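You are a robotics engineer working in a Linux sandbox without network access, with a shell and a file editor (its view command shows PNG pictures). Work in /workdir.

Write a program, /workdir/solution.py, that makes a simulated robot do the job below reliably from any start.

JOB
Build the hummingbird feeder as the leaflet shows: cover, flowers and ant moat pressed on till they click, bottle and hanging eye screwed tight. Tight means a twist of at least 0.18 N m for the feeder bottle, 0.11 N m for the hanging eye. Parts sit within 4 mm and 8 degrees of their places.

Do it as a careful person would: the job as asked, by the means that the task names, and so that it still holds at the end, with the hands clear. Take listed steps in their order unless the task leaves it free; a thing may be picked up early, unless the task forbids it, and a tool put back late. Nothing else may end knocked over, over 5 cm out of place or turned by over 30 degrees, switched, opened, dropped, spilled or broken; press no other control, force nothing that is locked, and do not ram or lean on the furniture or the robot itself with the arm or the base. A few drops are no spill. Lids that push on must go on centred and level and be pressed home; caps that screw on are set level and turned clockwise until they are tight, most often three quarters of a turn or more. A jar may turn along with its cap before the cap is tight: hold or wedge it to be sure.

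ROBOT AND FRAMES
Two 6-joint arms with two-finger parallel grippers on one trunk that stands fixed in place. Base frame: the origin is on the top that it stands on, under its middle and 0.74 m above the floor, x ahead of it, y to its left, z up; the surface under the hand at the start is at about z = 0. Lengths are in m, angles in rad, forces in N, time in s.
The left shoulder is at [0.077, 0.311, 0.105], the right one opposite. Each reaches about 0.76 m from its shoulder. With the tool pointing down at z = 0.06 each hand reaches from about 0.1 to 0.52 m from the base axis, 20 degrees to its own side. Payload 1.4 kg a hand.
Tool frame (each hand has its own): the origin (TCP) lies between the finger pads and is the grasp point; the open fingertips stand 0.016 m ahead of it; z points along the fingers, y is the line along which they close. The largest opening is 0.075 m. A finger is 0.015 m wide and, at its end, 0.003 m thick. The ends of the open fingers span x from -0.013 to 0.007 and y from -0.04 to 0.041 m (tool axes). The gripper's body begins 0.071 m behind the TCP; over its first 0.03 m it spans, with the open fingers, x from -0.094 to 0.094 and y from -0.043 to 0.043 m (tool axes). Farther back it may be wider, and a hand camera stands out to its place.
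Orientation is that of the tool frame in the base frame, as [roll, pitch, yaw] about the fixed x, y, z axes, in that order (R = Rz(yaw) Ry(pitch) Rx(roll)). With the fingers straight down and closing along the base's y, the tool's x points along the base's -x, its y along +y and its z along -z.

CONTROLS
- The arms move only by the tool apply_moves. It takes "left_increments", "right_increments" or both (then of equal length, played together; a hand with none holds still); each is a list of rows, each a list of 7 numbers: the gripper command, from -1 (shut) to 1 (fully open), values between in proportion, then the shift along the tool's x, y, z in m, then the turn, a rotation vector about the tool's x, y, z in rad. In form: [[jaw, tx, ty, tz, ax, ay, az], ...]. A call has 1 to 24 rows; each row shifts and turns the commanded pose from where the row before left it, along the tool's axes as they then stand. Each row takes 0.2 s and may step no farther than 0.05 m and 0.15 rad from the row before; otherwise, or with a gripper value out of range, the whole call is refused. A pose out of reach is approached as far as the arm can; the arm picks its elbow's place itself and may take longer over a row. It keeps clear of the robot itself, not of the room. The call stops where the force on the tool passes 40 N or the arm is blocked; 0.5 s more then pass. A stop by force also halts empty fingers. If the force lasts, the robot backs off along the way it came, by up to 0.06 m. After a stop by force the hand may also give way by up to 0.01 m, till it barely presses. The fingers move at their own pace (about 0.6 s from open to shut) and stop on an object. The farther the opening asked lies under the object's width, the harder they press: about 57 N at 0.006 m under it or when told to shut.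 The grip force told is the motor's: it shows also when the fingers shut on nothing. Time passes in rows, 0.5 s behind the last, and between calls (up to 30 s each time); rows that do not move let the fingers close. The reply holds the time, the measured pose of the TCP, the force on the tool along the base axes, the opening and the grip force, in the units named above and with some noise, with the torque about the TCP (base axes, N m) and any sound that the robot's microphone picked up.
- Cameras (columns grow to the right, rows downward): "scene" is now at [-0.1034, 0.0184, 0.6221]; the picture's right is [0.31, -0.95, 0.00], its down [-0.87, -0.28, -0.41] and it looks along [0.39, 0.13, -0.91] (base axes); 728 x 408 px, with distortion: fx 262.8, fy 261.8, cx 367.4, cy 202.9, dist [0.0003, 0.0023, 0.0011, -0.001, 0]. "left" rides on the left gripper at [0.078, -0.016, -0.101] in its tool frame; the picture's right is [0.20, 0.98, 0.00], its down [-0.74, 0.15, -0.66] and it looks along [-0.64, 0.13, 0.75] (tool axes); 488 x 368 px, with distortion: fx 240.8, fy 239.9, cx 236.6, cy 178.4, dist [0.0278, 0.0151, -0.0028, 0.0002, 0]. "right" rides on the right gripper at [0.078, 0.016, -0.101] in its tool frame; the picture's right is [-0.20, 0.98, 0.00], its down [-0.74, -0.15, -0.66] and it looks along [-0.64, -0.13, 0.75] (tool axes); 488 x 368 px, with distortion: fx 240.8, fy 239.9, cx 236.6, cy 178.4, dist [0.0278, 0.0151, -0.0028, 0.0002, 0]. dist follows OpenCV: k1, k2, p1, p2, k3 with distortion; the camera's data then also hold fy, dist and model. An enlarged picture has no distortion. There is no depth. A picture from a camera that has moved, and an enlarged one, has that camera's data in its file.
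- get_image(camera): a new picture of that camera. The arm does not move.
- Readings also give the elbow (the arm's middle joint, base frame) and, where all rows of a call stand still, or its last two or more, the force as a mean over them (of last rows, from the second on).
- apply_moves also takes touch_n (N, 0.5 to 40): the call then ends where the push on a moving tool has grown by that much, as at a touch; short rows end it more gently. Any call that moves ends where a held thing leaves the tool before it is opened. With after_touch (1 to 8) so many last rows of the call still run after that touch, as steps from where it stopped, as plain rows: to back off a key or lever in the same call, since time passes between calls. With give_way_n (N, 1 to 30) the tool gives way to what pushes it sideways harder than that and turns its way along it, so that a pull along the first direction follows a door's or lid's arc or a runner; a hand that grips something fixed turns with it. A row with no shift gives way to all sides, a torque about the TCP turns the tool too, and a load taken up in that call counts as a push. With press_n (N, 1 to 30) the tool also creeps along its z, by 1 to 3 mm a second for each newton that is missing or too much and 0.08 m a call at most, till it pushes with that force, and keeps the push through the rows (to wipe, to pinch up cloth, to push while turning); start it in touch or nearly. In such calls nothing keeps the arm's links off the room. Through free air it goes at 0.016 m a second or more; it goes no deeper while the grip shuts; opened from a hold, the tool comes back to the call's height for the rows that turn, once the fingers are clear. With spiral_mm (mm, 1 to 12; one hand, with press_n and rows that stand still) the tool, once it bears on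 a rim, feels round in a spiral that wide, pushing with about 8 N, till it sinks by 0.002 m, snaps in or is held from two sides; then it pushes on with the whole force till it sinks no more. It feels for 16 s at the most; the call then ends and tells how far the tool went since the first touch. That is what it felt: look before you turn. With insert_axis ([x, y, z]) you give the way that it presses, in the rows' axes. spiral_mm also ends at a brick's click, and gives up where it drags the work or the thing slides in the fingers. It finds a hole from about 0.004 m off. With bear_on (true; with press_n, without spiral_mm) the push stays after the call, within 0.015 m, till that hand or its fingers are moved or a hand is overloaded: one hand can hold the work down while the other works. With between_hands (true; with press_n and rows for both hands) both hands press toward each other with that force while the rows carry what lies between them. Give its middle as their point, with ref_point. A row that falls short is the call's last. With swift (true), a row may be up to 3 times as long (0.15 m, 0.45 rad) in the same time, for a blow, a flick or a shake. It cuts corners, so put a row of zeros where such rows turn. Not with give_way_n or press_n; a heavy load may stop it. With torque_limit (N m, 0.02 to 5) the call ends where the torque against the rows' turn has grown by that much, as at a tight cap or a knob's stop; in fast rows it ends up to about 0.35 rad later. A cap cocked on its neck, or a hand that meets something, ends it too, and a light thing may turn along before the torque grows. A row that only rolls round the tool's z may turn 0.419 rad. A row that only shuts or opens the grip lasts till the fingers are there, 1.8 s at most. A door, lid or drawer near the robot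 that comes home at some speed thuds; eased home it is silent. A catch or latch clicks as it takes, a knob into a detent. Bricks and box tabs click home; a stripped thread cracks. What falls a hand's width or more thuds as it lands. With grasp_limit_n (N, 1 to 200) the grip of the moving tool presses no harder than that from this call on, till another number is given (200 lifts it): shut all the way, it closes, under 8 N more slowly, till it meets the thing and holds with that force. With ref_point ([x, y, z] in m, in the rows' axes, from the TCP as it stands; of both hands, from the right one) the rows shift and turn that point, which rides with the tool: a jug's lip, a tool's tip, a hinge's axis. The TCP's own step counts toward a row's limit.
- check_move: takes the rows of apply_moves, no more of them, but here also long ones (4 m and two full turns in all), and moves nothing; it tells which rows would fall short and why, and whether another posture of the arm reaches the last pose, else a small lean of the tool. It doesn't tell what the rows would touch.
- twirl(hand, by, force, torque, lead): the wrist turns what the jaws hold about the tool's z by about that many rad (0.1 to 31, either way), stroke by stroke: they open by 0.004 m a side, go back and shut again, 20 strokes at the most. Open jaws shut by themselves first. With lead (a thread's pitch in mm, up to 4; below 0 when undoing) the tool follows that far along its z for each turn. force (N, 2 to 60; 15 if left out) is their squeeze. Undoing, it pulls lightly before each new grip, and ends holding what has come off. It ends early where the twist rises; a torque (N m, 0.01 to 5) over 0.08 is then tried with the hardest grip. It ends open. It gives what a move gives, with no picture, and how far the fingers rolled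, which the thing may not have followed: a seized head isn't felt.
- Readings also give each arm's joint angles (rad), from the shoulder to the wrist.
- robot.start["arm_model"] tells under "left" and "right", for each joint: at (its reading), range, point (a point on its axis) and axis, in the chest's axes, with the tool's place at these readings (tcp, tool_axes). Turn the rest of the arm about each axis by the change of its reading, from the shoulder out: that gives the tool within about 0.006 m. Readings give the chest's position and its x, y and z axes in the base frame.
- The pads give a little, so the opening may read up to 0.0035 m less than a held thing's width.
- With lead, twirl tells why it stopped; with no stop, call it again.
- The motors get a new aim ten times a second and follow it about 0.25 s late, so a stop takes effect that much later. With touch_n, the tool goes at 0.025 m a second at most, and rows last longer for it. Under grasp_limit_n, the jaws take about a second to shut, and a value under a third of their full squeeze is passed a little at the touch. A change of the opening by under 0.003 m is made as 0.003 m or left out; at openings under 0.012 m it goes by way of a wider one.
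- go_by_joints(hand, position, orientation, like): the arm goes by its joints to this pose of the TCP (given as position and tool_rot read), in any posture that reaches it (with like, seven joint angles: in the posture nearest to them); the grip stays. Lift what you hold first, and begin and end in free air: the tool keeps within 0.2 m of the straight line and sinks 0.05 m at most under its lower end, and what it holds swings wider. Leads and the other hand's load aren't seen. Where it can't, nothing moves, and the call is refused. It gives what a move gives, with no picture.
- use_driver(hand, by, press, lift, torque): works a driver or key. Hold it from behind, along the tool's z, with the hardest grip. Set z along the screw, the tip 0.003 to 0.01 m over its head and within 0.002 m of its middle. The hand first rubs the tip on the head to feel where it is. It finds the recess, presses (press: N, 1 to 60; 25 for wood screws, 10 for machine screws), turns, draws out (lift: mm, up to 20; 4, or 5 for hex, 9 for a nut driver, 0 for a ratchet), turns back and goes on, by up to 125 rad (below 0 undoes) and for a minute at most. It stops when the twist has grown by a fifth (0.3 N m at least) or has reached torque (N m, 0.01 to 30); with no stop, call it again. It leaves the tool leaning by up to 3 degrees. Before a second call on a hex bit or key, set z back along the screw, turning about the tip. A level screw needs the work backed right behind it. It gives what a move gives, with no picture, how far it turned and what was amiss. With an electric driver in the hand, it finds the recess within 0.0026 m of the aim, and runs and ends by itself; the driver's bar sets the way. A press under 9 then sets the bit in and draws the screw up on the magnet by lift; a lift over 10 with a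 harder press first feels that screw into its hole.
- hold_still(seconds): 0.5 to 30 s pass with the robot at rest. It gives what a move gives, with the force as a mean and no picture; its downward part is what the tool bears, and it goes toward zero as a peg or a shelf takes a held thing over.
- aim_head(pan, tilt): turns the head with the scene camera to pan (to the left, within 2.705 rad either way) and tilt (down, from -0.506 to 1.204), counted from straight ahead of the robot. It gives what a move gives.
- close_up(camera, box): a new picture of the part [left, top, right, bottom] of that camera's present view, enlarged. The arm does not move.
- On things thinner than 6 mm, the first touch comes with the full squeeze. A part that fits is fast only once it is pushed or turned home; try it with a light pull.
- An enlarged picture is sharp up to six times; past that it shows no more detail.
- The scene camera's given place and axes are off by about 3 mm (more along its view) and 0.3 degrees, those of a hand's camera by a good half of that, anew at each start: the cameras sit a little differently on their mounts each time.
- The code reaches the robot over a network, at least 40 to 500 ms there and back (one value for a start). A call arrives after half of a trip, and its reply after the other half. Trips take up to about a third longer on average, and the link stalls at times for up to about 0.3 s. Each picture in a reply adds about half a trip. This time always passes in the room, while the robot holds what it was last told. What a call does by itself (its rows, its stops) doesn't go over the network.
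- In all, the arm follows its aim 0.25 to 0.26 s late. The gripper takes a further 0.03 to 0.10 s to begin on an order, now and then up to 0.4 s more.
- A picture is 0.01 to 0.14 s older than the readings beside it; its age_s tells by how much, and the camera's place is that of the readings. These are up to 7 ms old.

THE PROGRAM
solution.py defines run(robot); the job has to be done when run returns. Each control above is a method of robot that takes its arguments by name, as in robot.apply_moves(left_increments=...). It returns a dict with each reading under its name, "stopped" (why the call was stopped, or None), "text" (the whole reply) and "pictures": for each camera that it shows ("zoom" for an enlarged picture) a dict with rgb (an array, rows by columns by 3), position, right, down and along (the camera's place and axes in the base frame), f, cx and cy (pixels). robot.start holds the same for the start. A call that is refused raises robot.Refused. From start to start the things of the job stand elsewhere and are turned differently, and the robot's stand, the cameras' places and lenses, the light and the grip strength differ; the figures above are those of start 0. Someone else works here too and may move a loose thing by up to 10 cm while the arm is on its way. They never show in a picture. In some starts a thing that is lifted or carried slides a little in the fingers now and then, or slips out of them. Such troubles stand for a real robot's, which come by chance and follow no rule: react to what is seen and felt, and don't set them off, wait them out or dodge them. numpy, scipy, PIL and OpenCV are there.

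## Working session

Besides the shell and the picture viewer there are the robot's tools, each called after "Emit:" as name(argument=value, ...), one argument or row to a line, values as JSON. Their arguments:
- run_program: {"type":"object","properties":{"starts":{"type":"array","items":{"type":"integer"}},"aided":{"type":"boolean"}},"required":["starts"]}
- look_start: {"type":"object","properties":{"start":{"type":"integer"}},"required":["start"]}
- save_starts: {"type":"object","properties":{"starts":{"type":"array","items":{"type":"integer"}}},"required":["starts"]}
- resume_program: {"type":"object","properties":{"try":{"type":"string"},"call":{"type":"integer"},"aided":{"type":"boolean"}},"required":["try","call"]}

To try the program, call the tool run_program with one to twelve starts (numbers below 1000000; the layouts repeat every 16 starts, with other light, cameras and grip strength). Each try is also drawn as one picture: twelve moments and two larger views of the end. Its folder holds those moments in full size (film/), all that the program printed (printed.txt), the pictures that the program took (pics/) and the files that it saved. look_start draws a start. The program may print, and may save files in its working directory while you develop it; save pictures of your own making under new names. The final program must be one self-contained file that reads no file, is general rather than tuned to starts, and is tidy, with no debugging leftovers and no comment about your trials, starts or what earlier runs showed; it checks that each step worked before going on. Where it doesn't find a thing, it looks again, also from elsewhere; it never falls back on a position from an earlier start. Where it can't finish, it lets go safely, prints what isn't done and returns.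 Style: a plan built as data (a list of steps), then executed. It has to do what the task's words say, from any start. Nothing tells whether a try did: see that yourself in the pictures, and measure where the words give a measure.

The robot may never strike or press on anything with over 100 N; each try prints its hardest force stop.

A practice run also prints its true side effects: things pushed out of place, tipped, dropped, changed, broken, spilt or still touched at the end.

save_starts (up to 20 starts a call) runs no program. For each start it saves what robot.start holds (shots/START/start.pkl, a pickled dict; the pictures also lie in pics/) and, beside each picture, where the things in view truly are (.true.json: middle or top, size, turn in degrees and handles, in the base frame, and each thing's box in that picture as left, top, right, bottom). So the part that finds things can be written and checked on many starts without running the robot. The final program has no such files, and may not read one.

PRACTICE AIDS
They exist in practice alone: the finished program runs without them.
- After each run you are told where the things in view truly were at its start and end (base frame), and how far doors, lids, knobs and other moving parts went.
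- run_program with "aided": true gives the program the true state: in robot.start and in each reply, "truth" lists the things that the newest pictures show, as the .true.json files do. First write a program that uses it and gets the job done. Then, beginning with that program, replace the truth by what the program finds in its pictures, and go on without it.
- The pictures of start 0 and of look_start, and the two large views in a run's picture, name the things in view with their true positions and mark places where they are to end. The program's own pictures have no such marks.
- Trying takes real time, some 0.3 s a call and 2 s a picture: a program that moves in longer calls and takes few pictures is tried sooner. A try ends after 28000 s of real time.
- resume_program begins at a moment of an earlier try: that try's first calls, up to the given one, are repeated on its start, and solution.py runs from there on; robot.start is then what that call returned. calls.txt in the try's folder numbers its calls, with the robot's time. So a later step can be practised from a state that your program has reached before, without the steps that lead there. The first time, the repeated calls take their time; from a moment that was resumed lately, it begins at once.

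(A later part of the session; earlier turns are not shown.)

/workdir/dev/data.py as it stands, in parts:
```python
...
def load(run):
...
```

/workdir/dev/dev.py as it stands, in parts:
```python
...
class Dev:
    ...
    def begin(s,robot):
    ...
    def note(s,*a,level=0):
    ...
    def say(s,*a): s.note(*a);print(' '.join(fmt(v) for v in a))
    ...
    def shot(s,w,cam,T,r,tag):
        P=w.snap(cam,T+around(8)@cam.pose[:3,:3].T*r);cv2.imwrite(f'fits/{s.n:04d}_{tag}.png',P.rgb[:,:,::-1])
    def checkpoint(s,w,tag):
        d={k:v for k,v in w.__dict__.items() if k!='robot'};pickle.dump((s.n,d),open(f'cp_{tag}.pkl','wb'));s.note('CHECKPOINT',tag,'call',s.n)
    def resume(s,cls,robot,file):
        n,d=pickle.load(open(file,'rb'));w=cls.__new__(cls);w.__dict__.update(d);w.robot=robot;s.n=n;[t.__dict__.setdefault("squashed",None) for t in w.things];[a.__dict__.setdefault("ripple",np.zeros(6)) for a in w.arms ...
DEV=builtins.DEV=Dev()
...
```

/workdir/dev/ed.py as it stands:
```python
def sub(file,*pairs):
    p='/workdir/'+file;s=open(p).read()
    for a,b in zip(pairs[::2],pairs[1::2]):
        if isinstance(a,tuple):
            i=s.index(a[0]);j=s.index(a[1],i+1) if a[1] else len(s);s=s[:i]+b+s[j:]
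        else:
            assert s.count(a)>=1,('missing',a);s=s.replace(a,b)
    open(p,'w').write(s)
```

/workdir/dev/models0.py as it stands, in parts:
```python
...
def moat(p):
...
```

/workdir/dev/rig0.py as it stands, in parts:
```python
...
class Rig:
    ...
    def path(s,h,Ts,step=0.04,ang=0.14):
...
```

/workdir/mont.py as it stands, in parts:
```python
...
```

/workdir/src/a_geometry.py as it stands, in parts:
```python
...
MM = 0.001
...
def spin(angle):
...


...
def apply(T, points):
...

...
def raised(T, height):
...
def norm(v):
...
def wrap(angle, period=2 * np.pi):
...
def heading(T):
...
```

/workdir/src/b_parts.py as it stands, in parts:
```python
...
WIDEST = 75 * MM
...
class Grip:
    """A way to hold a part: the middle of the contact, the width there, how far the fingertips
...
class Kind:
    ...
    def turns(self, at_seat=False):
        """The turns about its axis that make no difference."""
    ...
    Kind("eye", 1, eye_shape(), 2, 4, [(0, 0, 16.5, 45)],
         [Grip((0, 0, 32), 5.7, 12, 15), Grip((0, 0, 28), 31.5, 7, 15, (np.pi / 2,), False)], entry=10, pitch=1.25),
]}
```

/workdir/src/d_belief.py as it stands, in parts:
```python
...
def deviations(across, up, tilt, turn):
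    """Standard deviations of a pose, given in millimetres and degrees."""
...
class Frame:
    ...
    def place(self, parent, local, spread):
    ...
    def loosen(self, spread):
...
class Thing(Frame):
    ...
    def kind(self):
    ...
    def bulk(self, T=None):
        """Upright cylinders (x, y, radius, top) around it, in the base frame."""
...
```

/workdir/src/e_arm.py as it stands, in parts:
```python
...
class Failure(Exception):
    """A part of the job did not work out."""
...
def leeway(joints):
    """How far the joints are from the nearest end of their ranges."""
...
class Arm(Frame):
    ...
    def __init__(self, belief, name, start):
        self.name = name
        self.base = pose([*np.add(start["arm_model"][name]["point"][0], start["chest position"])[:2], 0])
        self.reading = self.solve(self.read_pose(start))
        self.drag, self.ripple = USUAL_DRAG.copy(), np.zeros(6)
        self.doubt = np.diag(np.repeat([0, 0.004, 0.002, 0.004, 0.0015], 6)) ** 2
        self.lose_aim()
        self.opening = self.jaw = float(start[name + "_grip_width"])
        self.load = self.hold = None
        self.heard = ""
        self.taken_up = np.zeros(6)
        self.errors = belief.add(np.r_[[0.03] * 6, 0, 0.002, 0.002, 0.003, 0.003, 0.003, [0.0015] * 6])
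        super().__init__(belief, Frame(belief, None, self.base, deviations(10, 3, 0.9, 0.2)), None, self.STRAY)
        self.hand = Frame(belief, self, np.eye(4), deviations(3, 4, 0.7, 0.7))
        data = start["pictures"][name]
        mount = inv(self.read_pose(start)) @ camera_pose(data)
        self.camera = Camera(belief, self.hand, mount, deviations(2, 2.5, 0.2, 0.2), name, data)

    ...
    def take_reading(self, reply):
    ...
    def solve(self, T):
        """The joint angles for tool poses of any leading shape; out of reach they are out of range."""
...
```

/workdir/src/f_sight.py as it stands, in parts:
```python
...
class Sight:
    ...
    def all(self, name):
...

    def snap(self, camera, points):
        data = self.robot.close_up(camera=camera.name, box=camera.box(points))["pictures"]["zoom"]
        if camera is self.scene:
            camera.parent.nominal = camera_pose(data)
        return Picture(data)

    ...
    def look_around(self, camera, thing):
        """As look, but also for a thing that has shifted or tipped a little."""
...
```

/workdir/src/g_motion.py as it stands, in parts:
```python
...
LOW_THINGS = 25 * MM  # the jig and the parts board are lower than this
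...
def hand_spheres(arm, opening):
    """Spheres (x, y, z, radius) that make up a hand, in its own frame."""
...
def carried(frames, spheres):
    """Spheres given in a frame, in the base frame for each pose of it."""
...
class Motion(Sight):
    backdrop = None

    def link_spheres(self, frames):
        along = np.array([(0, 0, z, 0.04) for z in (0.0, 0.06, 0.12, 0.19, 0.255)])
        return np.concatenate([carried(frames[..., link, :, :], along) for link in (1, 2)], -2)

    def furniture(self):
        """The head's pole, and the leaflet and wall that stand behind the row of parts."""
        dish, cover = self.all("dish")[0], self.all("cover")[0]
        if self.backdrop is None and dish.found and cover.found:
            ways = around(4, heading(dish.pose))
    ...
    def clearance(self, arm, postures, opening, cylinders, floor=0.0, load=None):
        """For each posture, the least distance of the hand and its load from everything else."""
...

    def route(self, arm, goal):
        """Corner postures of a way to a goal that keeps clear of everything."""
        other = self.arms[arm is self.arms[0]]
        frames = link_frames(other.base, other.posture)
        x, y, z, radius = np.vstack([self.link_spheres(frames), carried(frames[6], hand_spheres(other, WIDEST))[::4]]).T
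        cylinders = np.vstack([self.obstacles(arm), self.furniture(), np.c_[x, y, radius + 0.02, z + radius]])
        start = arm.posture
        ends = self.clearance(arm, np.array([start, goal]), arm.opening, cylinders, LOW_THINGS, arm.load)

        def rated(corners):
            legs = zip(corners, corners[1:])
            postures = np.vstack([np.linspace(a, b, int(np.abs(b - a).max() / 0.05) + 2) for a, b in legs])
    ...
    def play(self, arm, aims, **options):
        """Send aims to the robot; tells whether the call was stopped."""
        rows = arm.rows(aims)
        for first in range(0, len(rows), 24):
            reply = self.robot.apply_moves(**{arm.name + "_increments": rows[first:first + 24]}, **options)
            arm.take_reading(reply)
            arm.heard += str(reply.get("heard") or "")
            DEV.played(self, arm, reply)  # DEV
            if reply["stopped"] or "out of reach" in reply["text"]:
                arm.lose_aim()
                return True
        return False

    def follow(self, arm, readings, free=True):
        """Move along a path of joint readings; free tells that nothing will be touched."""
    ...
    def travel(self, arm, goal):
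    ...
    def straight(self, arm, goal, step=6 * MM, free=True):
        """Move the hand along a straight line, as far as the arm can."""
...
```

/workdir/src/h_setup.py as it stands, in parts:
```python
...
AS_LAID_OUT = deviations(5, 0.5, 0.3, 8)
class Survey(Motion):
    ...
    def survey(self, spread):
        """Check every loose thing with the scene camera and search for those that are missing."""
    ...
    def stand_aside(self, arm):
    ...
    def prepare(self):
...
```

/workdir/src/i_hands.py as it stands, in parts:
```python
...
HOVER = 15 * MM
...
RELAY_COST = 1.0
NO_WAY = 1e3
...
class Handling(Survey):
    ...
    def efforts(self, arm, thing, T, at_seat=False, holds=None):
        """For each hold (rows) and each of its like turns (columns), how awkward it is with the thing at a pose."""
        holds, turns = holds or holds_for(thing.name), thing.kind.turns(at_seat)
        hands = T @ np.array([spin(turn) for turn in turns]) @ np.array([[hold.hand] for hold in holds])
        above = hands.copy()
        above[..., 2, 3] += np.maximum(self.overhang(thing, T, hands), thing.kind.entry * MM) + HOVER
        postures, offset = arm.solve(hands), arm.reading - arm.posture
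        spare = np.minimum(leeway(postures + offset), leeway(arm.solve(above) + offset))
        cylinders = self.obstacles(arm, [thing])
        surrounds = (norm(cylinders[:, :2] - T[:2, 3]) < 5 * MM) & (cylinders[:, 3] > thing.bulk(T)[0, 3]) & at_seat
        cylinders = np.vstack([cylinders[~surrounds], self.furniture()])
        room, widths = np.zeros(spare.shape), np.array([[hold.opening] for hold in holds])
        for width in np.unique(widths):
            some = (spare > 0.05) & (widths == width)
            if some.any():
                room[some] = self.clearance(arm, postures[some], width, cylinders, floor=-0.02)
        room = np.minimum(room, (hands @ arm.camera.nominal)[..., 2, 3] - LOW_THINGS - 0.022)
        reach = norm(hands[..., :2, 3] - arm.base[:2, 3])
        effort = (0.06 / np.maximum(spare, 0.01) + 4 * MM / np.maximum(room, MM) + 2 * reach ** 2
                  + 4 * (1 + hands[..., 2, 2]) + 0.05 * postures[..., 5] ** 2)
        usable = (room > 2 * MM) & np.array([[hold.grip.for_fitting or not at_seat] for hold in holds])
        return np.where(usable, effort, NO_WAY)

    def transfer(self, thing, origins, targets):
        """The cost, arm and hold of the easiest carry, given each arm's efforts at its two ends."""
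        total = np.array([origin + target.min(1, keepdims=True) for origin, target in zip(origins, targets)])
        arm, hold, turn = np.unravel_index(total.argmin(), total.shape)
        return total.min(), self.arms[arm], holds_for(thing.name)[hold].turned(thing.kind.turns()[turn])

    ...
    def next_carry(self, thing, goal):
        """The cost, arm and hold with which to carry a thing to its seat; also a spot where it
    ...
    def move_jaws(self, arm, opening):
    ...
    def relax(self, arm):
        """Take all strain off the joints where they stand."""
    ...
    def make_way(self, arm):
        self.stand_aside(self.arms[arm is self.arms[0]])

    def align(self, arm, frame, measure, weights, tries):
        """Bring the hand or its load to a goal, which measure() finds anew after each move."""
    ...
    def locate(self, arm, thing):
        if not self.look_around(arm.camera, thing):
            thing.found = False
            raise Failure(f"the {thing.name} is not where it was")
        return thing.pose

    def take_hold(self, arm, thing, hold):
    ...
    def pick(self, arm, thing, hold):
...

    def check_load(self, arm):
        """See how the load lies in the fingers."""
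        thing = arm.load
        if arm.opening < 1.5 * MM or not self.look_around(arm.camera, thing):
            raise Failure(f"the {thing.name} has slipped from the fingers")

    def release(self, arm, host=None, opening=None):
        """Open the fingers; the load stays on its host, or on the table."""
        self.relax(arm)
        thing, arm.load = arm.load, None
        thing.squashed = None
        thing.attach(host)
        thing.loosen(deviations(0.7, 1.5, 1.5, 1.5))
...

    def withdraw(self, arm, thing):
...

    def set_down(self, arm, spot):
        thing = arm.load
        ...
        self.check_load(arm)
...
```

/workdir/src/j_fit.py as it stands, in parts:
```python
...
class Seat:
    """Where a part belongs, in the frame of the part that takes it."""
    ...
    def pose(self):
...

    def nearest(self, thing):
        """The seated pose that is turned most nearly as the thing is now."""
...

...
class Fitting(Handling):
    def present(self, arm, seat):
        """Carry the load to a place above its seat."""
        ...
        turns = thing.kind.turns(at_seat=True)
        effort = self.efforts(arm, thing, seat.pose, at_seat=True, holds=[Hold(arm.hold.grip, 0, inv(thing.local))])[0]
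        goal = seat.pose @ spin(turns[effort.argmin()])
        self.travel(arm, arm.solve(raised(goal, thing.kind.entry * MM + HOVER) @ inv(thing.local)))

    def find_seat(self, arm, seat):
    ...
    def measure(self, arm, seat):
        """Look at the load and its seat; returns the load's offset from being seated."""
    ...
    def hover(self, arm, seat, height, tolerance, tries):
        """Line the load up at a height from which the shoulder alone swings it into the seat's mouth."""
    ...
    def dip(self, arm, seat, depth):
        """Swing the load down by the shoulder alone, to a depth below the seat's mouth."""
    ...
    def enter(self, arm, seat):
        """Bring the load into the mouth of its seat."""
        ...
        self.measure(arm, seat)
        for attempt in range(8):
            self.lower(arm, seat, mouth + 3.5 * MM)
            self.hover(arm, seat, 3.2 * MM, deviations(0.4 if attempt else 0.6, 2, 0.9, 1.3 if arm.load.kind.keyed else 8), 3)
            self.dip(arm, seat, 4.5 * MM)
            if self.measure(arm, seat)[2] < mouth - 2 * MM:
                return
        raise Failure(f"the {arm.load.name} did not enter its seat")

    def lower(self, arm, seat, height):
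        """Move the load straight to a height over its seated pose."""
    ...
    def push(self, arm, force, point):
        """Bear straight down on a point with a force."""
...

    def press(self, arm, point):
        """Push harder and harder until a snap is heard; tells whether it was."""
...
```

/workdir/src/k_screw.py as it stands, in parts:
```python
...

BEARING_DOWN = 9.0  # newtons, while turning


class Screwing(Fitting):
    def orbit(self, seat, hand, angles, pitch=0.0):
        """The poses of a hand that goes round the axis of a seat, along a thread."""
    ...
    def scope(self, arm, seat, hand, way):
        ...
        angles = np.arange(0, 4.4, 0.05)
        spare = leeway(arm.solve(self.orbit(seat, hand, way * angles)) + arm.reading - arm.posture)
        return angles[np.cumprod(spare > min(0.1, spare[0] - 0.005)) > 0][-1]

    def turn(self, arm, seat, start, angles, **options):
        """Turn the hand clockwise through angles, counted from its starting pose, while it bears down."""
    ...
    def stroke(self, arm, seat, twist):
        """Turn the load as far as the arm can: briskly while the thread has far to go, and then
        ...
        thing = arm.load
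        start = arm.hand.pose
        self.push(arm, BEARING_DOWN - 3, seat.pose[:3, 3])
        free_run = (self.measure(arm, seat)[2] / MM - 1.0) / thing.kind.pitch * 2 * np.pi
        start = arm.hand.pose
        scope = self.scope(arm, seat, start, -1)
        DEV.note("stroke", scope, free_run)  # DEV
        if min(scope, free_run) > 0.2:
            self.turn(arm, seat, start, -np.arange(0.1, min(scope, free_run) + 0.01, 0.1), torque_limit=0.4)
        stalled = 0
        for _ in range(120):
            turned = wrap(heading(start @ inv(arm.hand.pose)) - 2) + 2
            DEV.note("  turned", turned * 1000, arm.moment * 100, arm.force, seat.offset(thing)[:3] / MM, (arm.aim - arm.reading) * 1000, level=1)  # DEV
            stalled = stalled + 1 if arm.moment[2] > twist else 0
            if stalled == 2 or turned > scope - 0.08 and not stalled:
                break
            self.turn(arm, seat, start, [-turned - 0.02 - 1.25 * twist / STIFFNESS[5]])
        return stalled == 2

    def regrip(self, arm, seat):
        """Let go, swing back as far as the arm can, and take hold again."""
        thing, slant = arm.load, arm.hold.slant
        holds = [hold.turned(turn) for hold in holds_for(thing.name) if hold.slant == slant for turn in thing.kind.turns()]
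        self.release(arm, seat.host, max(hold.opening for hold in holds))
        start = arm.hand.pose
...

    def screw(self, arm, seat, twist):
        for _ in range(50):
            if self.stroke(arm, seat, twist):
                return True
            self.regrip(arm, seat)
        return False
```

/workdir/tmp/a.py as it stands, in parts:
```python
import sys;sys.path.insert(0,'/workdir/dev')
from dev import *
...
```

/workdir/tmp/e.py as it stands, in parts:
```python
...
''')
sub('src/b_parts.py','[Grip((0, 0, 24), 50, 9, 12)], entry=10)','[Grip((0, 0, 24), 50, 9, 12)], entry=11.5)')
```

```bash
cd /workdir && cat > tmp/e1.py <<'EOF'
import sys;sys.path.insert(0,'/workdir/dev')
from ed import sub
sub('src/b_parts.py','Grip((0, 0, 32), 5.7, 12, 15), Grip((0, 0, 28), 31.5, 7, 15,','Grip((0, 0, 32), 5.7, 10, 15), Grip((0, 0, 28), 31.5, 5.5, 15,')
sub('src/e_arm.py','''        self.load = self.hold = None
        self.heard = ""
''','''        self.load = self.hold = None
        self.steadying = False
''')
sub('src/g_motion.py','''    backdrop = None
''','''    backdrop = None
    snaps = 0  # how many snap joints were heard to close, less those heard to come apart
''','''            arm.heard += str(reply.get("heard") or "")
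''','''            heard = str(reply.get("heard"))
            self.snaps += heard.count("snap") - heard.count("pop")
''','''    def route(self, arm, goal):
        """Corner postures of a way to a goal that keeps clear of everything."""
        other = self.arms[arm is self.arms[0]]
''','''    def hands_apart(self, arm, hands, opening):
        """For each pose of a hand, its least distance from the other hand."""
        other = self.other(arm)
        mine, theirs = carried(hands, hand_spheres(arm, opening)), carried(other.hand.pose, hand_spheres(other, other.opening))
        return (norm(mine[..., None, :3] - theirs[:, :3]) - mine[..., None, 3] - theirs[:, 3]).min((-1, -2))

    def route(self, arm, goal):
        """Corner postures of a way to a goal that keeps clear of everything."""
        other = self.other(arm)
''')
sub('src/f_sight.py','''    def snap(self, camera, points):''','''    def other(self, arm):
        return self.arms[arm is self.arms[0]]

    def snap(self, camera, points):''')
sub('src/i_hands.py','''        self.stand_aside(self.arms[arm is self.arms[0]])
''','''        if not self.other(arm).steadying:
            self.stand_aside(self.other(arm))
''','''                room[some] = self.clearance(arm, postures[some], width, cylinders, floor=-0.02)
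''','''                room[some] = self.clearance(arm, postures[some], width, cylinders, floor=-0.02)
                if self.other(arm).steadying:
                    room[some] = np.minimum(room[some], self.hands_apart(arm, hands[some], width))
''')
sub('src/j_fit.py',('    def press(self',None),'''    def press(self, arm, snaps):
        """Push on the load harder and harder until so many joints have snapped; tells whether they have."""
        for force in (6, 14, 21, 27, 32):
            if self.snaps < snaps:
                self.push(arm, force, arm.load.pose[:3, 3])
                DEV.note("  pushed", force, arm.force, self.snaps)  # DEV
        self.relax(arm)
        return self.snaps >= snaps
''','''        goal = seat.pose @ spin(turns[effort.argmin()])
''','''        if effort.min() >= NO_WAY:
            raise Failure(f"the {arm.name} hand cannot bring the {thing.name} to its place")
        goal = seat.pose @ spin(turns[effort.argmin()])
''',"effort = self.efforts(arm, thing, seat.pose, at_seat","effort = self.efforts(arm, thing, seat.goal(thing), at_seat",'''    def nearest(self, thing):''','''    def goal(self, thing):
        """Where the hand lets the thing go: a soft one is only put into the seat's mouth."""
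        return raised(self.pose, thing.kind.entry * MM * thing.kind.soft)

    def nearest(self, thing):''','''        self.measure(arm, seat)
        for attempt in range(8):
            self.lower(arm, seat, mouth + 3.5 * MM)
            self.hover(arm, seat, 3.2 * MM, deviations(0.4 if attempt else 0.6, 2, 0.9, 1.3 if arm.load.kind.keyed else 8), 3)
            self.dip(arm, seat, 4.5 * MM)
            if self.measure(arm, seat)[2] < mouth - 2 * MM:
                return
''','''        for attempt in range(8):
            if self.measure(arm, seat)[2] < mouth - 2 * MM:
                return
            self.lower(arm, seat, mouth + 3.5 * MM)
            self.hover(arm, seat, 3.2 * MM, deviations(0.4 if attempt else 0.6, 2, 0.9, 1.3 if arm.load.kind.keyed else 8), 3)
            self.dip(arm, seat, 4.5 * MM)
''')
sub('src/k_screw.py','''BEARING_DOWN = 9.0  # newtons, while turning
''','''BEARING_DOWN = 7.0  # newtons, while turning
SIDE_GRIP = Grip((0, 0, 21), 50, 5, 0)
STAND_OFF = pose([0, 0, -42 * MM])
''','''        spare = leeway(arm.solve(self.orbit(seat, hand, way * angles)) + arm.reading - arm.posture)
        return angles[np.cumprod(spare > min(0.1, spare[0] - 0.005)) > 0][-1]
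''','''        hands = self.orbit(seat, hand, way * angles)
        spare, room = leeway(arm.solve(hands) + arm.reading - arm.posture), self.hands_apart(arm, hands, 43 * MM)
        fine = (spare > min(0.1, spare[0] - 0.005)) & (room > min(3 * MM, room[0] - MM))
        return angles[np.cumprod(fine) > 0][-1]
''','''        start = arm.hand.pose
        self.push(arm, BEARING_DOWN - 3,''','''        self.push(arm, BEARING_DOWN - 2,''','''max(hold.opening for hold in holds))''','''max(hold.opening for hold in holds) - 4 * MM)''',('    def screw(self',None),'''    def screw(self, arm, seat, twist):
        """Turn the load until it resists with a twist (N m)."""
        for _ in range(50):
            if self.stroke(arm, seat, twist):
                return
            self.regrip(arm, seat)
        raise Failure(f"the {arm.load.name} does not get tight")

    def steady(self, arm, thing):
        """Hold a fitted part from the side, so that it cannot turn along."""
        x, y, _ = thing.centre - arm.base[:3, 3]
        hand = SIDE_GRIP.hand(np.arctan2(y, x) - 0.3 * np.sign(arm.base[1, 3]), np.pi / 2)
        arm.jaw = WIDEST
        self.travel(arm, arm.solve(pose(thing.pose[:3, 3]) @ hand @ STAND_OFF))
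        arm.steadying = True
        arm.loosen(2 * arm.STRAY)
        self.align(arm, arm.hand, lambda: pose(self.locate(arm, thing)[:3, 3]) @ hand @ STAND_OFF,
                   np.diag(1 / deviations(3, 3, 2, 3)), 3)
        self.straight(arm, pose(thing.pose[:3, 3]) @ hand)
        self.align(arm, arm.hand, lambda: pose(self.locate(arm, thing)[:3, 3]) @ hand,
                   np.diag(1 / deviations(1, 1.5, 0.8, 4)), 3)
        self.move_jaws(arm, 0.0)
        self.relax(arm)
        DEV.note("steadied", arm.opening / MM, arm.force)  # DEV
        if abs(arm.opening / MM - SIDE_GRIP.width) > 4:
            raise Failure(f"the fingers did not close on the {thing.name}")

    def stop_steadying(self, arm):
        if arm.steadying:
            self.relax(arm)
            self.move_jaws(arm, WIDEST)
            arm.steadying = False
            self.straight(arm, arm.hand.pose @ STAND_OFF)
''')
EOF
python3 tmp/e1.py && grep -n "take_reading" src/*.py
```

```text
src/e_arm.py:128:    def take_reading(self, reply):
src/g_motion.py:123:            arm.take_reading(reply)
```

```bash
cd /workdir && cat > tmp/e1.py <<'EOF'
import sys;sys.path.insert(0,'/workdir/dev')
from ed import sub
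sub('src/g_motion.py','''            arm.take_reading(reply)
''','''            for either in self.arms:
                either.take_reading(reply)
''')
sub('src/i_hands.py','''            thing.found = False
''','''            thing.found = thing.fitted
''')
EOF
python3 tmp/e1.py
cat > src/l_plan.py <<'EOF'
from k_screw import *  # BUILD


# --------------------------------------------------------------------------------------
# Carrying out a step of the leaflet
# --------------------------------------------------------------------------------------

ATTEMPTS = 6


class Assembly(Screwing):
    snaps_due = 0

    def let_down(self, arm, seat, step):
        """For a part that simply rests in its seat."""
        self.enter(arm, seat)
        self.lower(arm, seat, -2 * MM)
        for force in (5, 10):
            if self.measure(arm, seat)[2] > 1.5 * MM:
                self.push(arm, force, arm.load.pose[:3, 3])

    def drop_in(self, arm, seat, step):
        """For a part whose seat lies deeper than the fingers can follow."""
        mouth = arm.load.kind.entry * MM
        self.measure(arm, seat)
        self.lower(arm, seat, mouth + 3 * MM)
        self.hover(arm, seat, 3 * MM, deviations(0.4, 1.5, 0.9, 8), 5)
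        self.dip(arm, seat, 3 * MM)

    def snap_on(self, arm, seat, step):
        self.enter(arm, seat)
        self.lower(arm, seat, 0.0)
        self.measure(arm, seat)
        if not self.press(arm, self.snaps_due + 1):
            raise Failure(f"the {arm.load.name} did not click")

    def screw_in(self, arm, seat, step):
        self.enter(arm, seat)
        self.screw(arm, seat, step.twist)

    def pair_off(self, name, seats):
        """The part and seat to begin with, if each part is to go where it gets most easily."""
        things = [thing for thing in self.all(name) if thing.found and not thing.fitted]
        if not things:
            raise Failure(f"no {name} can be found")
        origins = [[self.efforts(arm, thing, thing.pose) for arm in self.arms] for thing in things]
        targets = [[self.efforts(arm, things[0], seat.goal(things[0]), True) for arm in self.arms] for seat in seats]
        costs = np.array([[self.transfer(things[0], origin, target)[0] for target in targets] for origin in origins])
        order = min(itertools.permutations(range(len(seats)), len(things)),
                    key=lambda order: costs[range(len(things)), order].clip(0, 3 + RELAY_COST).sum())
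        first = costs[range(len(things)), order].argmin()
        return things[first], seats[order[first]]

    def fetch(self, thing, seat):
        """Get a part into a hand that can fit it; returns that arm."""
        for _ in range(3):
            cost, arm, hold, spot = self.next_carry(thing, seat.goal(thing))
            DEV.note("CARRY", thing.name, cost, arm.name, hold.slant, spot is not None)  # DEV
            if cost >= NO_WAY:
                break
            self.pick(arm, thing, hold)
            if spot is None:
                return arm
            self.set_down(arm, spot)
        raise Failure(f"neither hand can bring the {thing.name} to its place")

    def retake(self, thing):
        """Take hold of a part that is in its seat but not yet home; returns the arm."""
        efforts = [self.efforts(arm, thing, thing.pose, True) for arm in self.arms]
        cost, arm, hold = self.transfer(thing, efforts, efforts, thing.kind.turns(at_seat=True))
        if cost >= NO_WAY:
            raise Failure(f"neither hand can get at the {thing.name}")
        self.take_hold(arm, thing, hold)
        return arm

    def inspect(self, arm, seat):
        """Let the load go and make sure that it sits in its place."""
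        thing = arm.load
        self.release(arm, seat.host, arm.hold.opening)
        self.stop_steadying(self.other(arm))
        self.withdraw(arm, thing)
        if thing.kind.soft:
            thing.place(seat.host, seat.local, deviations(0.5, 2, 3, 1))
        self.find_seat(arm, seat)
        self.locate(arm, thing)
        offset = seat.offset(thing)
        DEV.say("off", thing.name, offset[:3] / MM, offset[3:] / DEG, self.snaps)  # DEV
        if norm(offset[:3]) > 3 * MM or norm(offset[3:]) > 7 * DEG:
            raise Failure(f"the {thing.name} does not sit in its place")

    def install(self, thing, seat, step):
        arm = next((arm for arm in self.arms if arm.load is thing), None)
        if arm is None:
            arm = self.retake(thing) if thing.parent else self.fetch(thing, seat)
        if step.steadied:
            self.steady(self.other(arm), seat.host)
        if norm(seat.offset(thing)[:3]) > thing.kind.entry * MM + HOVER:
            self.present(arm, seat)
        step.method(self, arm, seat, step)
        self.inspect(arm, seat)
        thing.fitted, self.snaps_due = True, self.snaps

    def recover(self):
        """After a failure, free the hands of all that they do not hold well, and find what is missing."""
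        for arm in self.arms:
            self.relax(arm)
            self.stop_steadying(arm)
            if arm.load and not self.holds_load(arm):
                arm.load.found = False
                self.release(arm, None, arm.hold.opening)
        for arm in self.arms:
            if not arm.load:
                self.get_clear(arm)
        if not all(thing.found for thing in self.things):
            self.survey(AS_LAID_OUT)

    def carry_out(self, step):
        host = self.all(step.host)[0]
        landmarks = tuple(thing for thing in self.things if thing.name == step.landmarks)
        seats, failures = [Seat(host, place, landmarks) for place in step.places], 0
        thing = seat = None
        while seats:
            try:
                if not (thing and thing.found and not thing.fitted):
                    thing, seat = self.pair_off(step.part, seats)
                self.install(thing, seat, step)
                seats, failures = [other for other in seats if other is not seat], 0
                DEV.checkpoint(self, f"{step.part}{len(seats)}")  # DEV
            except Failure as failure:
                failures += 1
                DEV.failed(self, failure)  # DEV
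                if failures == ATTEMPTS:
                    raise
                self.recover()

    def finish(self):
        """Let go of everything and take the hands away."""
        for arm in self.arms:
            self.stop_steadying(arm)
        for arm in self.arms:
            if arm.load:
                self.release(arm)
            self.get_clear(arm)
            self.stand_aside(arm)


# --------------------------------------------------------------------------------------
# The plan
# --------------------------------------------------------------------------------------

@dataclass
class Step:
    """Parts of one kind go to their places on a host. twist: the wrist's reading (N m, its friction
    included) at which a thread counts as tight. steadied: the other hand holds the host meanwhile.
    landmarks: parts that show where the host is when it is hidden."""
    part: str
    host: str
    places: list
    method: object
    twist: float = 0.0
    steadied: bool = False
    landmarks: str = ""


def places(height, radius=0.0, count=1, phase=0.0):
    """Poses spaced evenly round a host's axis; lengths in millimetres."""
    return [spin(phase + 2 * np.pi * k / count) @ pose([radius * MM, 0, height * MM]) for k in range(count)]


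PLAN = [
    Step("valve", "dish", places(4), Assembly.let_down),
    Step("perch", "dish", places(11.8, 62.7, 4), Assembly.let_down),
    Step("cover", "dish", places(22), Assembly.snap_on, landmarks="perch"),
    Step("flower", "cover", places(2.6, 42, 4, np.pi / 4), Assembly.snap_on),
    Step("ring", "cover", places(10.7), Assembly.drop_in),
    Step("bottle", "cover", places(12.8), Assembly.screw_in, twist=0.38),
    Step("moat", "bottle", places(97.3), Assembly.snap_on),
    Step("eye", "moat", places(23), Assembly.screw_in, twist=0.34, steadied=True),
]


def run(robot):
    robot = DEV.begin(robot)  # DEV
    assembly, remaining = Assembly(robot), list(PLAN)
    try:
        assembly.prepare()
        DEV.checkpoint(assembly, "cal")  # DEV
        while remaining:
            assembly.carry_out(remaining[0])
            remaining.pop(0)
    except (Failure, robot.Refused) as failure:
        print(f"Stopped: {failure}. Not done: {', '.join(step.part for step in remaining)}.")
    else:
        print("The feeder is built.")
    assembly.finish()
EOF
cat > tmp/e1.py <<'EOF'
import sys;sys.path.insert(0,'/workdir/dev')
from ed import sub
sub('src/i_hands.py',('    def check_load','    def release'),'''    def holds_load(self, arm):
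        """See how the load lies in the fingers; tells whether it is still there."""
        return arm.opening > 1.5 * MM and self.look_around(arm.camera, arm.load)

    def check_load(self, arm):
        if not self.holds_load(arm):
            raise Failure(f"the {arm.load.name} has slipped from the fingers")

''','''    def set_down(self''','''    def get_clear(self, arm):
        """Open an empty hand and raise it over the things around it."""
        if arm.jaw < arm.opening + MM:
            self.move_jaws(arm, min(WIDEST, arm.opening + 8 * MM))
        tips = apply(arm.hand.pose, UP * FINGERTIP)
        cylinders = np.vstack([thing.bulk() for thing in self.things])
        top = cylinders[norm(cylinders[:, :2] - tips[:2]) < cylinders[:, 2] + 0.04, 3].max(initial=LOW_THINGS)
        if tips[2] < top + HOVER / 2:
            self.straight(arm, raised(arm.hand.pose, top + HOVER - tips[2]))

    def set_down(self''','def transfer(self, thing, origins, targets):','def transfer(self, thing, origins, targets, turns=None):','.turned(thing.kind.turns()[turn])','.turned((thing.kind.turns() if turns is None else turns)[turn])')
sub('dev/dev.py','''    def checkpoint(s''','''    def failed(s,w,f):
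        s.say('FAILURE',f);s.checkpoint(w,f'fail{s.n}')
        for c in ['scene']+[a.name for a in w.arms if a.hand.pose[2,3]<0.3]:
            r=w.robot.get_image(camera=c);cv2.imwrite(f'fits/{s.n:04d}_fail_{c}.jpg',np.asarray(r['pictures'][c]['rgb'],np.uint8)[:,:,::-1])
        s.fails=getattr(s,'fails',0)+1
        if s.fails>=getattr(s,'maxfails',99): raise SystemExit('too many failures')
    def checkpoint(s''','[a.__dict__.setdefault("ripple",np.zeros(6)) for a in w.arms]','[a.__dict__.setdefault("steadying",False) for a in w.arms]')
EOF
python3 tmp/e1.py
cat > solution.py <<'EOF'
import sys;sys.path.insert(0,'/workdir/dev')
from dev import *
from l_plan import *
def run(robot):
    w=DEV.resume(Assembly,DEV.begin(robot),'/workdir/runs/023_start0/cp_moat.pkl')
    [a.__dict__.setdefault("ripple",np.zeros(6)) for a in w.arms]
    DEV.maxfails=2
    step=PLAN[-1];moat=w.all('moat')[0];seat=Seat(moat,step.places[0]);t=w.all('eye')[0]
    moat.loosen(deviations(.3,1,.3,1))
    def tr():
        w.robot.get_image(camera='scene');return [x['yaw'] for x in DEV.truth if x['name'].split()[-1] in('eye','moat','bottle','cover')]
    arm=w.fetch(t,seat);w.steady(w.other(arm),moat);DEV.checkpoint(w,'steady')
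    DEV.shot(w,w.scene,seat.pose[:3,3],0.12,'steady');DEV.say(tr())
    w.present(arm,seat);w.screw_in(arm,seat,step);DEV.checkpoint(w,'tight');DEV.say(tr())
    start=arm.hand.pose
    for a in np.arange(0.05,0.16,0.01):
        turned=heading(start@inv(arm.hand.pose));w.turn(arm,seat,start,[-turned-a])
        DEV.say('forced',a,turned*1000,arm.moment*100,w.other(arm).moment*100,w.snaps,tr())
        if leeway(arm.reading)<0.03:break
    w.inspect(arm,seat);w.finish()
EOF
```

```text
(no output)
```

Emit:
resume_program(
  try="023_start0",
  call=1174,
  aided=true,
)

```text
start 0: the program ran to its end; ended at 1945 s after 408 calls; force stops 0; side effects: none; picture: runs/029_start0/film.png
truly, at the start (base frame, m): float valve middle [0.293, 0.004, 0.009], turned -90.0 degrees; perch middle [0.4, -0.011, 0.005], turned 173.0 degrees; perch middle [0.342, -0.076, 0.005], turned 175.0 degrees; perch middle [0.416, -0.151, 0.005], turned -162.0 degrees; perch middle [0.321, -0.217, 0.005], turned 159.0 degrees; sealing ring middle [0.371, 0.363, 0.023], turned -96.0 degrees; feeder cover middle [0.187, -0.142, 0.014], turned -113.0 degrees; flower port middle [0.312, 0.512, 0.016], turned -96.0 degrees; flower port middle [0.306, 0.457, 0.016], turned -96.0 degrees; flower port middle [0.3, 0.403, 0.016], turned -96.0 degrees; flower port middle [0.294, 0.348, 0.016], turned -96.0 degrees; feeder bottle middle [0.384, 0.477, 0.059], turned -96.0 degrees; ant moat middle [0.287, -0.311, 0.017], turned -99.0 degrees; hanging eye middle [0.378, 0.422, 0.026], turned -96.0 degrees; parts board middle [0.349, 0.433, 0.011], turned -96.0 degrees; feeder dish middle [0.288, 0.15, 0.02], turned -90.0 degrees
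truly, at the end (base frame, m): perch middle [0.367, 0.15, 0.023], turned 0.0 degrees; perch middle [0.209, 0.15, 0.023], turned -180.0 degrees; perch middle [0.288, 0.071, 0.023], turned -90.0 degrees; perch middle [0.289, 0.229, 0.023], turned 90.0 degrees; feeder cover middle [0.288, 0.15, 0.042], turned -92.0 degrees; flower port middle [0.319, 0.179, 0.04], turned 119.0 degrees; flower port middle [0.258, 0.121, 0.04], turned 179.0 degrees; flower port middle [0.26, 0.181, 0.04], turned -62.0 degrees; flower port middle [0.317, 0.12, 0.041], turned -121.0 degrees; feeder bottle middle [0.288, 0.15, 0.097], turned 57.0 degrees; ant moat middle [0.288, 0.15, 0.157], turned 19.0 degrees; hanging eye middle [0.288, 0.15, 0.186], turned 148.0 degrees
[-92.0, 56.0, 19.0, -96.0]
[-92.0, 57.0, 20.0, 149.0]
forced 0.05 0.00 [37.0 -27.0 60.0] [-39.0 12.0 -35.0] 0 [-92.0, 57.0, 20.0, 149.0]
forced 0.06 3.63 [48.0 -29.0 66.0] [-52.0 22.0 -44.0] 0 [-92.0, 57.0, 20.0, 148.0]
forced 0.07 6.50 [48.0 -24.0 72.0] [-45.0 17.0 -57.0] 0 [-92.0, 57.0, 20.0, 148.0]
forced 0.08 9.23 [44.0 -16.0 81.0] [-30.0 15.0 -59.0] 0 [-92.0, 57.0, 20.0, 148.0]
forced 0.09 12.27 [50.0 -15.0 88.0] [-40.0 13.0 -65.0] 0 [-92.0, 57.0, 20.0, 148.0]
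forced 0.10 16.28 [52.0 -13.0 98.0] [-33.0 10.0 -70.0] 0 [-92.0, 57.0, 20.0, 148.0]
forced 0.11 19.32 [58.0 -12.0 104.0] [-44.0 12.0 -76.0] 0 [-92.0, 57.0, 20.0, 148.0]
forced 0.12 26.03 [65.0 -6.0 112.0] [-49.0 14.0 -88.0] 0 [-92.0, 57.0, 20.0, 148.0]
forced 0.13 31.88 [60.0 -6.0 121.0] [-52.0 13.0 -93.0] 0 [-92.0, 57.0, 20.0, 148.0]
forced 0.14 40.58 [60.0 -8.0 118.0] [-31.0 13.0 -90.0] 0 [-92.0, 57.0, 19.0, 148.0]
forced 0.15 58.12 [56.0 -11.0 129.0] [-45.0 17.0 -103.0] 0 [-92.0, 57.0, 19.0, 147.0]
off eye [1.1 0.1 -0.7] [0.1 -0.9 0.0] 0
```

```bash
cd /workdir && grep -E 'steadied|stroke|!!' runs/029_start0/log.txt | cut -c1-120 | head -40; grep -E 'turned' runs/029_start0/log.txt | tail -14 | cut -c1-140; python3 mont.py tmp/a.png 2 0.6 runs/029_start0/fits/*steady.png $(ls runs/029_start0/film/* | sed -n 7p)
```

```text
1193 1492.2 steadied 48.60 [-0.2 -0.3 -0.6]
1214 1513.5 stroke 1.05 21.57
1224 1528.8 stroke 1.65 15.35
1235 1545.2 stroke 1.55 16.73
1246 1562.2 stroke 1.65 11.15
1261 1582.5 stroke 1.65 15.15
1272 1598.8 stroke 1.60 8.16
1283 1615.2 stroke 1.60 10.70
1294 1633.3 stroke 1.55 5.75
1305 1649.9 stroke 1.65 7.39
1316 1667.2 stroke 1.60 2.80
1327 1684.2 stroke 1.60 5.02
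1338 1701.7 stroke 1.55 -0.08
1379 1739.7 stroke 1.65 1.63
1390 1756.1 stroke 1.60 -3.26
1434 1798.1 stroke 1.65 -1.90
1486 1846.8 stroke 1.65 -7.23
1527 1885.5 stroke 1.65 -5.96
1529 1888.1 .  turned 103.97 [38.0 28.0 11.0] [0.4 -4.4 10.2] [0.2 -0.6 -0.5] [7.7 10.4 27.2 33.5 14.8 26.2]
1530 1888.9 .  turned 152.74 [25.0 -15.0 18.0] [-1.1 -3.8 7.8] [0.4 -0.4 -0.6] [5.1 8.5 28.9 32.0 9.7 23.2]
1531 1889.8 .  turned 197.13 [14.0 -21.0 15.0] [-0.4 -3.3 7.4] [0.5 -0.4 -0.7] [6.3 6.9 30.1 30.0 12.2 28.2]
1532 1890.7 .  turned 240.16 [12.0 -27.0 14.0] [-1.3 -3.6 8.1] [0.5 -0.3 -0.6] [8.1 5.1 32.2 27.0 14.2 30.2]
1533 1891.5 .  turned 279.28 [9.0 -23.0 19.0] [0.0 -2.6 7.3] [0.5 -0.4 -0.6] [9.1 5.1 32.3 26.1 15.2 34.4]
1534 1892.3 .  turned 318.07 [21.0 -24.0 20.0] [0.1 -3.6 8.1] [0.4 -0.4 -0.6] [8.4 7.3 30.1 27.4 12.9 34.3]
1535 1893.2 .  turned 354.79 [22.0 -38.0 23.0] [-2.3 -3.2 6.8] [0.6 -0.3 -0.6] [8.7 7.2 29.9 28.5 14.0 36.0]
1536 1894.0 .  turned 392.82 [13.0 -35.0 25.0] [0.3 -2.8 5.8] [0.5 -0.3 -0.7] [8.4 6.5 30.5 28.5 12.1 34.4]
1537 1894.8 .  turned 425.32 [12.0 -31.0 29.0] [-1.0 -3.1 6.1] [0.6 -0.2 -0.6] [10.4 6.6 30.5 29.9 16.4 40.6]
1538 1895.8 .  turned 459.80 [8.0 -30.0 30.0] [-0.7 -3.2 5.9] [0.6 -0.2 -0.5] [9.6 7.7 29.4 31.9 13.9 38.1]
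1539 1896.6 .  turned 495.22 [11.0 -33.0 30.0] [-1.6 -3.1 7.0] [0.7 -0.0 -0.5] [10.5 8.6 28.7 33.6 15.0 37.4]
1540 1897.4 .  turned 530.41 [16.0 -13.0 26.0] [0.0 -3.4 8.6] [0.6 -0.1 -0.5] [10.9 10.0 27.1 35.9 14.6 37.9]
1541 1898.3 .  turned 549.50 [32.0 -23.0 46.0] [-0.7 -5.2 6.5] [0.6 -0.2 -0.5] [9.7 11.3 25.4 38.2 16.3 53.0]
1542 1899.1 .  turned 558.18 [34.0 -12.0 57.0] [0.2 -3.4 5.0] [0.6 -0.2 -0.4] [11.2 11.6 25.6 38.5 21.2 63.9]
```

View /workdir/tmp/a.png

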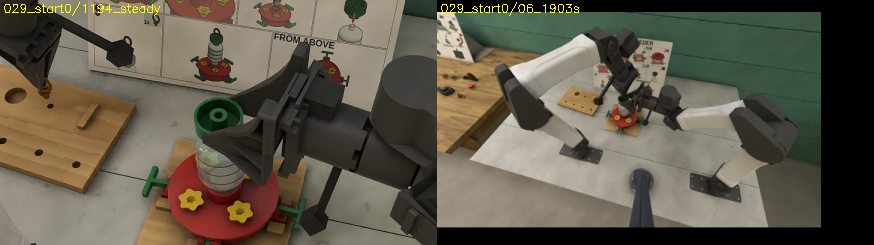

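```bash
cd /workdir && grep -E 'turned|stroke' runs/023_start0/log.txt | tail -22 | cut -c1-140; cat > tmp/e1.py <<'EOF'
import sys;sys.path.insert(0,'/workdir/dev')
from ed import sub
sub('src/l_plan.py','twist=0.38','twist=0.18','twist=0.34','twist=0.11','''twist: the wrist's reading (N m, its friction
    included) at which a thread counts as tight. steadied: the other hand holds the host meanwhile.
    landmarks: parts that show where the host is when it is hidden.''','''twist: what a thread must be tightened to (N m).
    steadied: the other hand holds the host meanwhile. landmarks: parts that show where a hidden host is.''','self.screw(arm, seat, step.twist)','self.screw(arm, seat, step.twist + WRIST_FRICTION)')
sub('src/k_screw.py','SIDE_GRIP = ','WRIST_FRICTION = 0.25  # the most that it adds to the twist that is read (N m)\nSIDE_GRIP = ')
EOF
python3 tmp/e1.py
cat > solution.py <<'EOF'
import sys;sys.path.insert(0,'/workdir/dev')
from dev import *
from l_plan import *
DEV.maxfails=4
EOF
cp solution.py tmp/sol_full.py
```

```text
1059 1325.8 .  turned 2376.97 [36.0 -24.0 8.0] [0.8 -1.5 10.7] [0.2 0.9 0.4] [-5.5 16.2 32.3 16.6 13.6 27.9]
1060 1326.6 .  turned 2427.80 [32.0 -26.0 13.0] [-1.4 -1.7 8.8] [0.5 0.9 0.2] [-4.6 15.9 32.0 16.6 13.6 25.4]
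1061 1327.5 .  turned 2480.96 [32.0 -21.0 12.0] [-0.9 -2.0 8.9] [0.3 0.9 0.2] [-5.5 16.3 31.8 16.5 12.0 21.7]
1062 1328.3 .  turned 2529.03 [34.0 -25.0 9.0] [-2.1 -1.1 9.7] [0.1 0.7 0.1] [-6.3 17.7 30.2 17.7 13.2 25.9]
1063 1329.1 .  turned 2580.61 [35.0 -15.0 8.0] [-1.3 -1.5 9.6] [0.5 1.0 0.0] [-6.0 18.7 29.0 18.3 11.6 23.2]
1064 1330.0 .  turned 2630.59 [35.0 -19.0 10.0] [-2.3 -0.5 8.0] [0.1 0.8 -0.1] [-7.8 20.3 27.2 19.6 10.7 22.8]
1065 1330.8 .  turned 2679.09 [27.0 3.0 12.0] [0.3 -0.9 11.6] [0.3 1.3 0.2] [-5.4 21.2 27.2 20.3 12.9 27.1]
1066 1331.6 .  turned 2729.41 [33.0 0.0 10.0] [-1.9 -1.0 9.5] [0.3 1.1 -0.0] [-7.6 21.8 26.1 20.0 9.5 22.4]
1067 1332.6 .  turned 2783.50 [26.0 6.0 10.0] [-1.0 -0.5 8.8] [0.3 1.3 -0.0] [-7.7 23.4 24.7 20.4 8.8 18.9]
1068 1333.4 .  turned 2829.07 [36.0 23.0 11.0] [-0.2 -1.0 9.3] [0.3 1.5 -0.0] [-7.6 23.3 25.0 21.3 9.4 27.5]
1069 1334.3 .  turned 2874.98 [35.0 29.0 9.0] [-0.6 0.3 9.2] [0.2 1.4 -0.0] [-7.1 26.2 22.4 23.2 10.4 27.5]
1070 1335.1 .  turned 2921.37 [34.0 34.0 10.0] [-0.4 -0.3 8.4] [0.3 1.7 -0.0] [-8.2 27.3 21.5 23.4 7.5 25.9]
1071 1335.9 .  turned 2967.58 [38.0 30.0 14.0] [-1.4 0.2 7.7] [0.3 1.6 -0.1] [-9.9 29.0 19.6 24.2 5.6 24.5]
1072 1336.7 .  turned 3015.22 [42.0 36.0 14.0] [0.3 -1.5 9.7] [0.4 1.5 -0.1] [-10.5 28.7 20.2 22.7 3.9 22.3]
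1073 1337.6 .  turned 3059.11 [30.0 30.0 7.0] [-0.8 0.3 6.8] [0.5 1.5 -0.4] [-10.8 28.1 19.5 23.1 2.4 25.7]
1074 1338.4 .  turned 3106.23 [24.0 22.0 16.0] [0.0 -0.6 5.4] [0.4 1.6 -0.3] [-11.5 29.4 18.8 23.2 0.2 21.6]
1075 1339.2 .  turned 3149.79 [23.0 28.0 7.0] [-1.9 0.2 7.5] [0.5 1.6 -0.6] [-9.9 25.7 21.6 21.0 0.9 26.4]
1076 1340.2 .  turned 3202.23 [25.0 31.0 12.0] [-1.1 -0.5 8.1] [0.6 1.7 -0.4] [-10.9 26.6 21.3 18.5 -2.4 16.2]
1077 1341.0 .  turned 3243.49 [23.0 49.0 8.0] [1.1 -0.8 9.4] [0.3 1.8 -0.4] [-9.2 28.2 20.0 22.3 -1.3 29.1]
1078 1341.8 .  turned 3288.96 [4.0 28.0 9.0] [-0.6 0.8 6.6] [0.5 1.7 -0.6] [-9.7 25.5 22.2 18.4 -2.9 24.0]
1079 1342.7 .  turned 3303.08 [27.0 21.0 53.0] [-1.3 -1.0 6.8] [0.8 1.8 -0.5] [-9.8 26.2 22.0 23.2 -3.9 55.8]
1080 1343.5 .  turned 3320.71 [26.0 23.0 48.0] [-1.3 -0.9 6.0] [0.6 1.9 -0.6] [-10.4 26.6 21.3 23.4 -5.2 51.5]
```

```bash
cd /workdir && cat > tmp/e1.py <<'EOF'
import sys;sys.path.insert(0,'/workdir/dev')
from ed import sub
sub('src/l_plan.py','step.twist + WRIST_FRICTION','step.twist + RUBBING')
sub('src/k_screw.py','WRIST_FRICTION = 0.25  # the most that it adds to the twist that is read (N m)','RUBBING = 0.42  # more than the friction of wrist and collar can add to the twist that is read (N m)',
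('        stalled = 0\n','    def regrip'),'''        for _ in range(120):
            turned = wrap(heading(start @ inv(arm.hand.pose)) - 2) + 2
            if turned > scope - 0.08 and arm.moment[2] < twist / 2:
                break
            self.turn(arm, seat, start, [-turned - (np.clip(arm.moment[2], 0.27, twist) + 0.33) / STIFFNESS[5]])
            DEV.note("  turned", turned * 1000, arm.moment * 100, arm.force, seat.offset(thing)[:3] / MM, self.other(arm).moment[2], level=1)  # DEV
            if arm.moment[2] > twist:
                return True
        return False

''')
EOF
python3 tmp/e1.py
```

```text
(no output)
```

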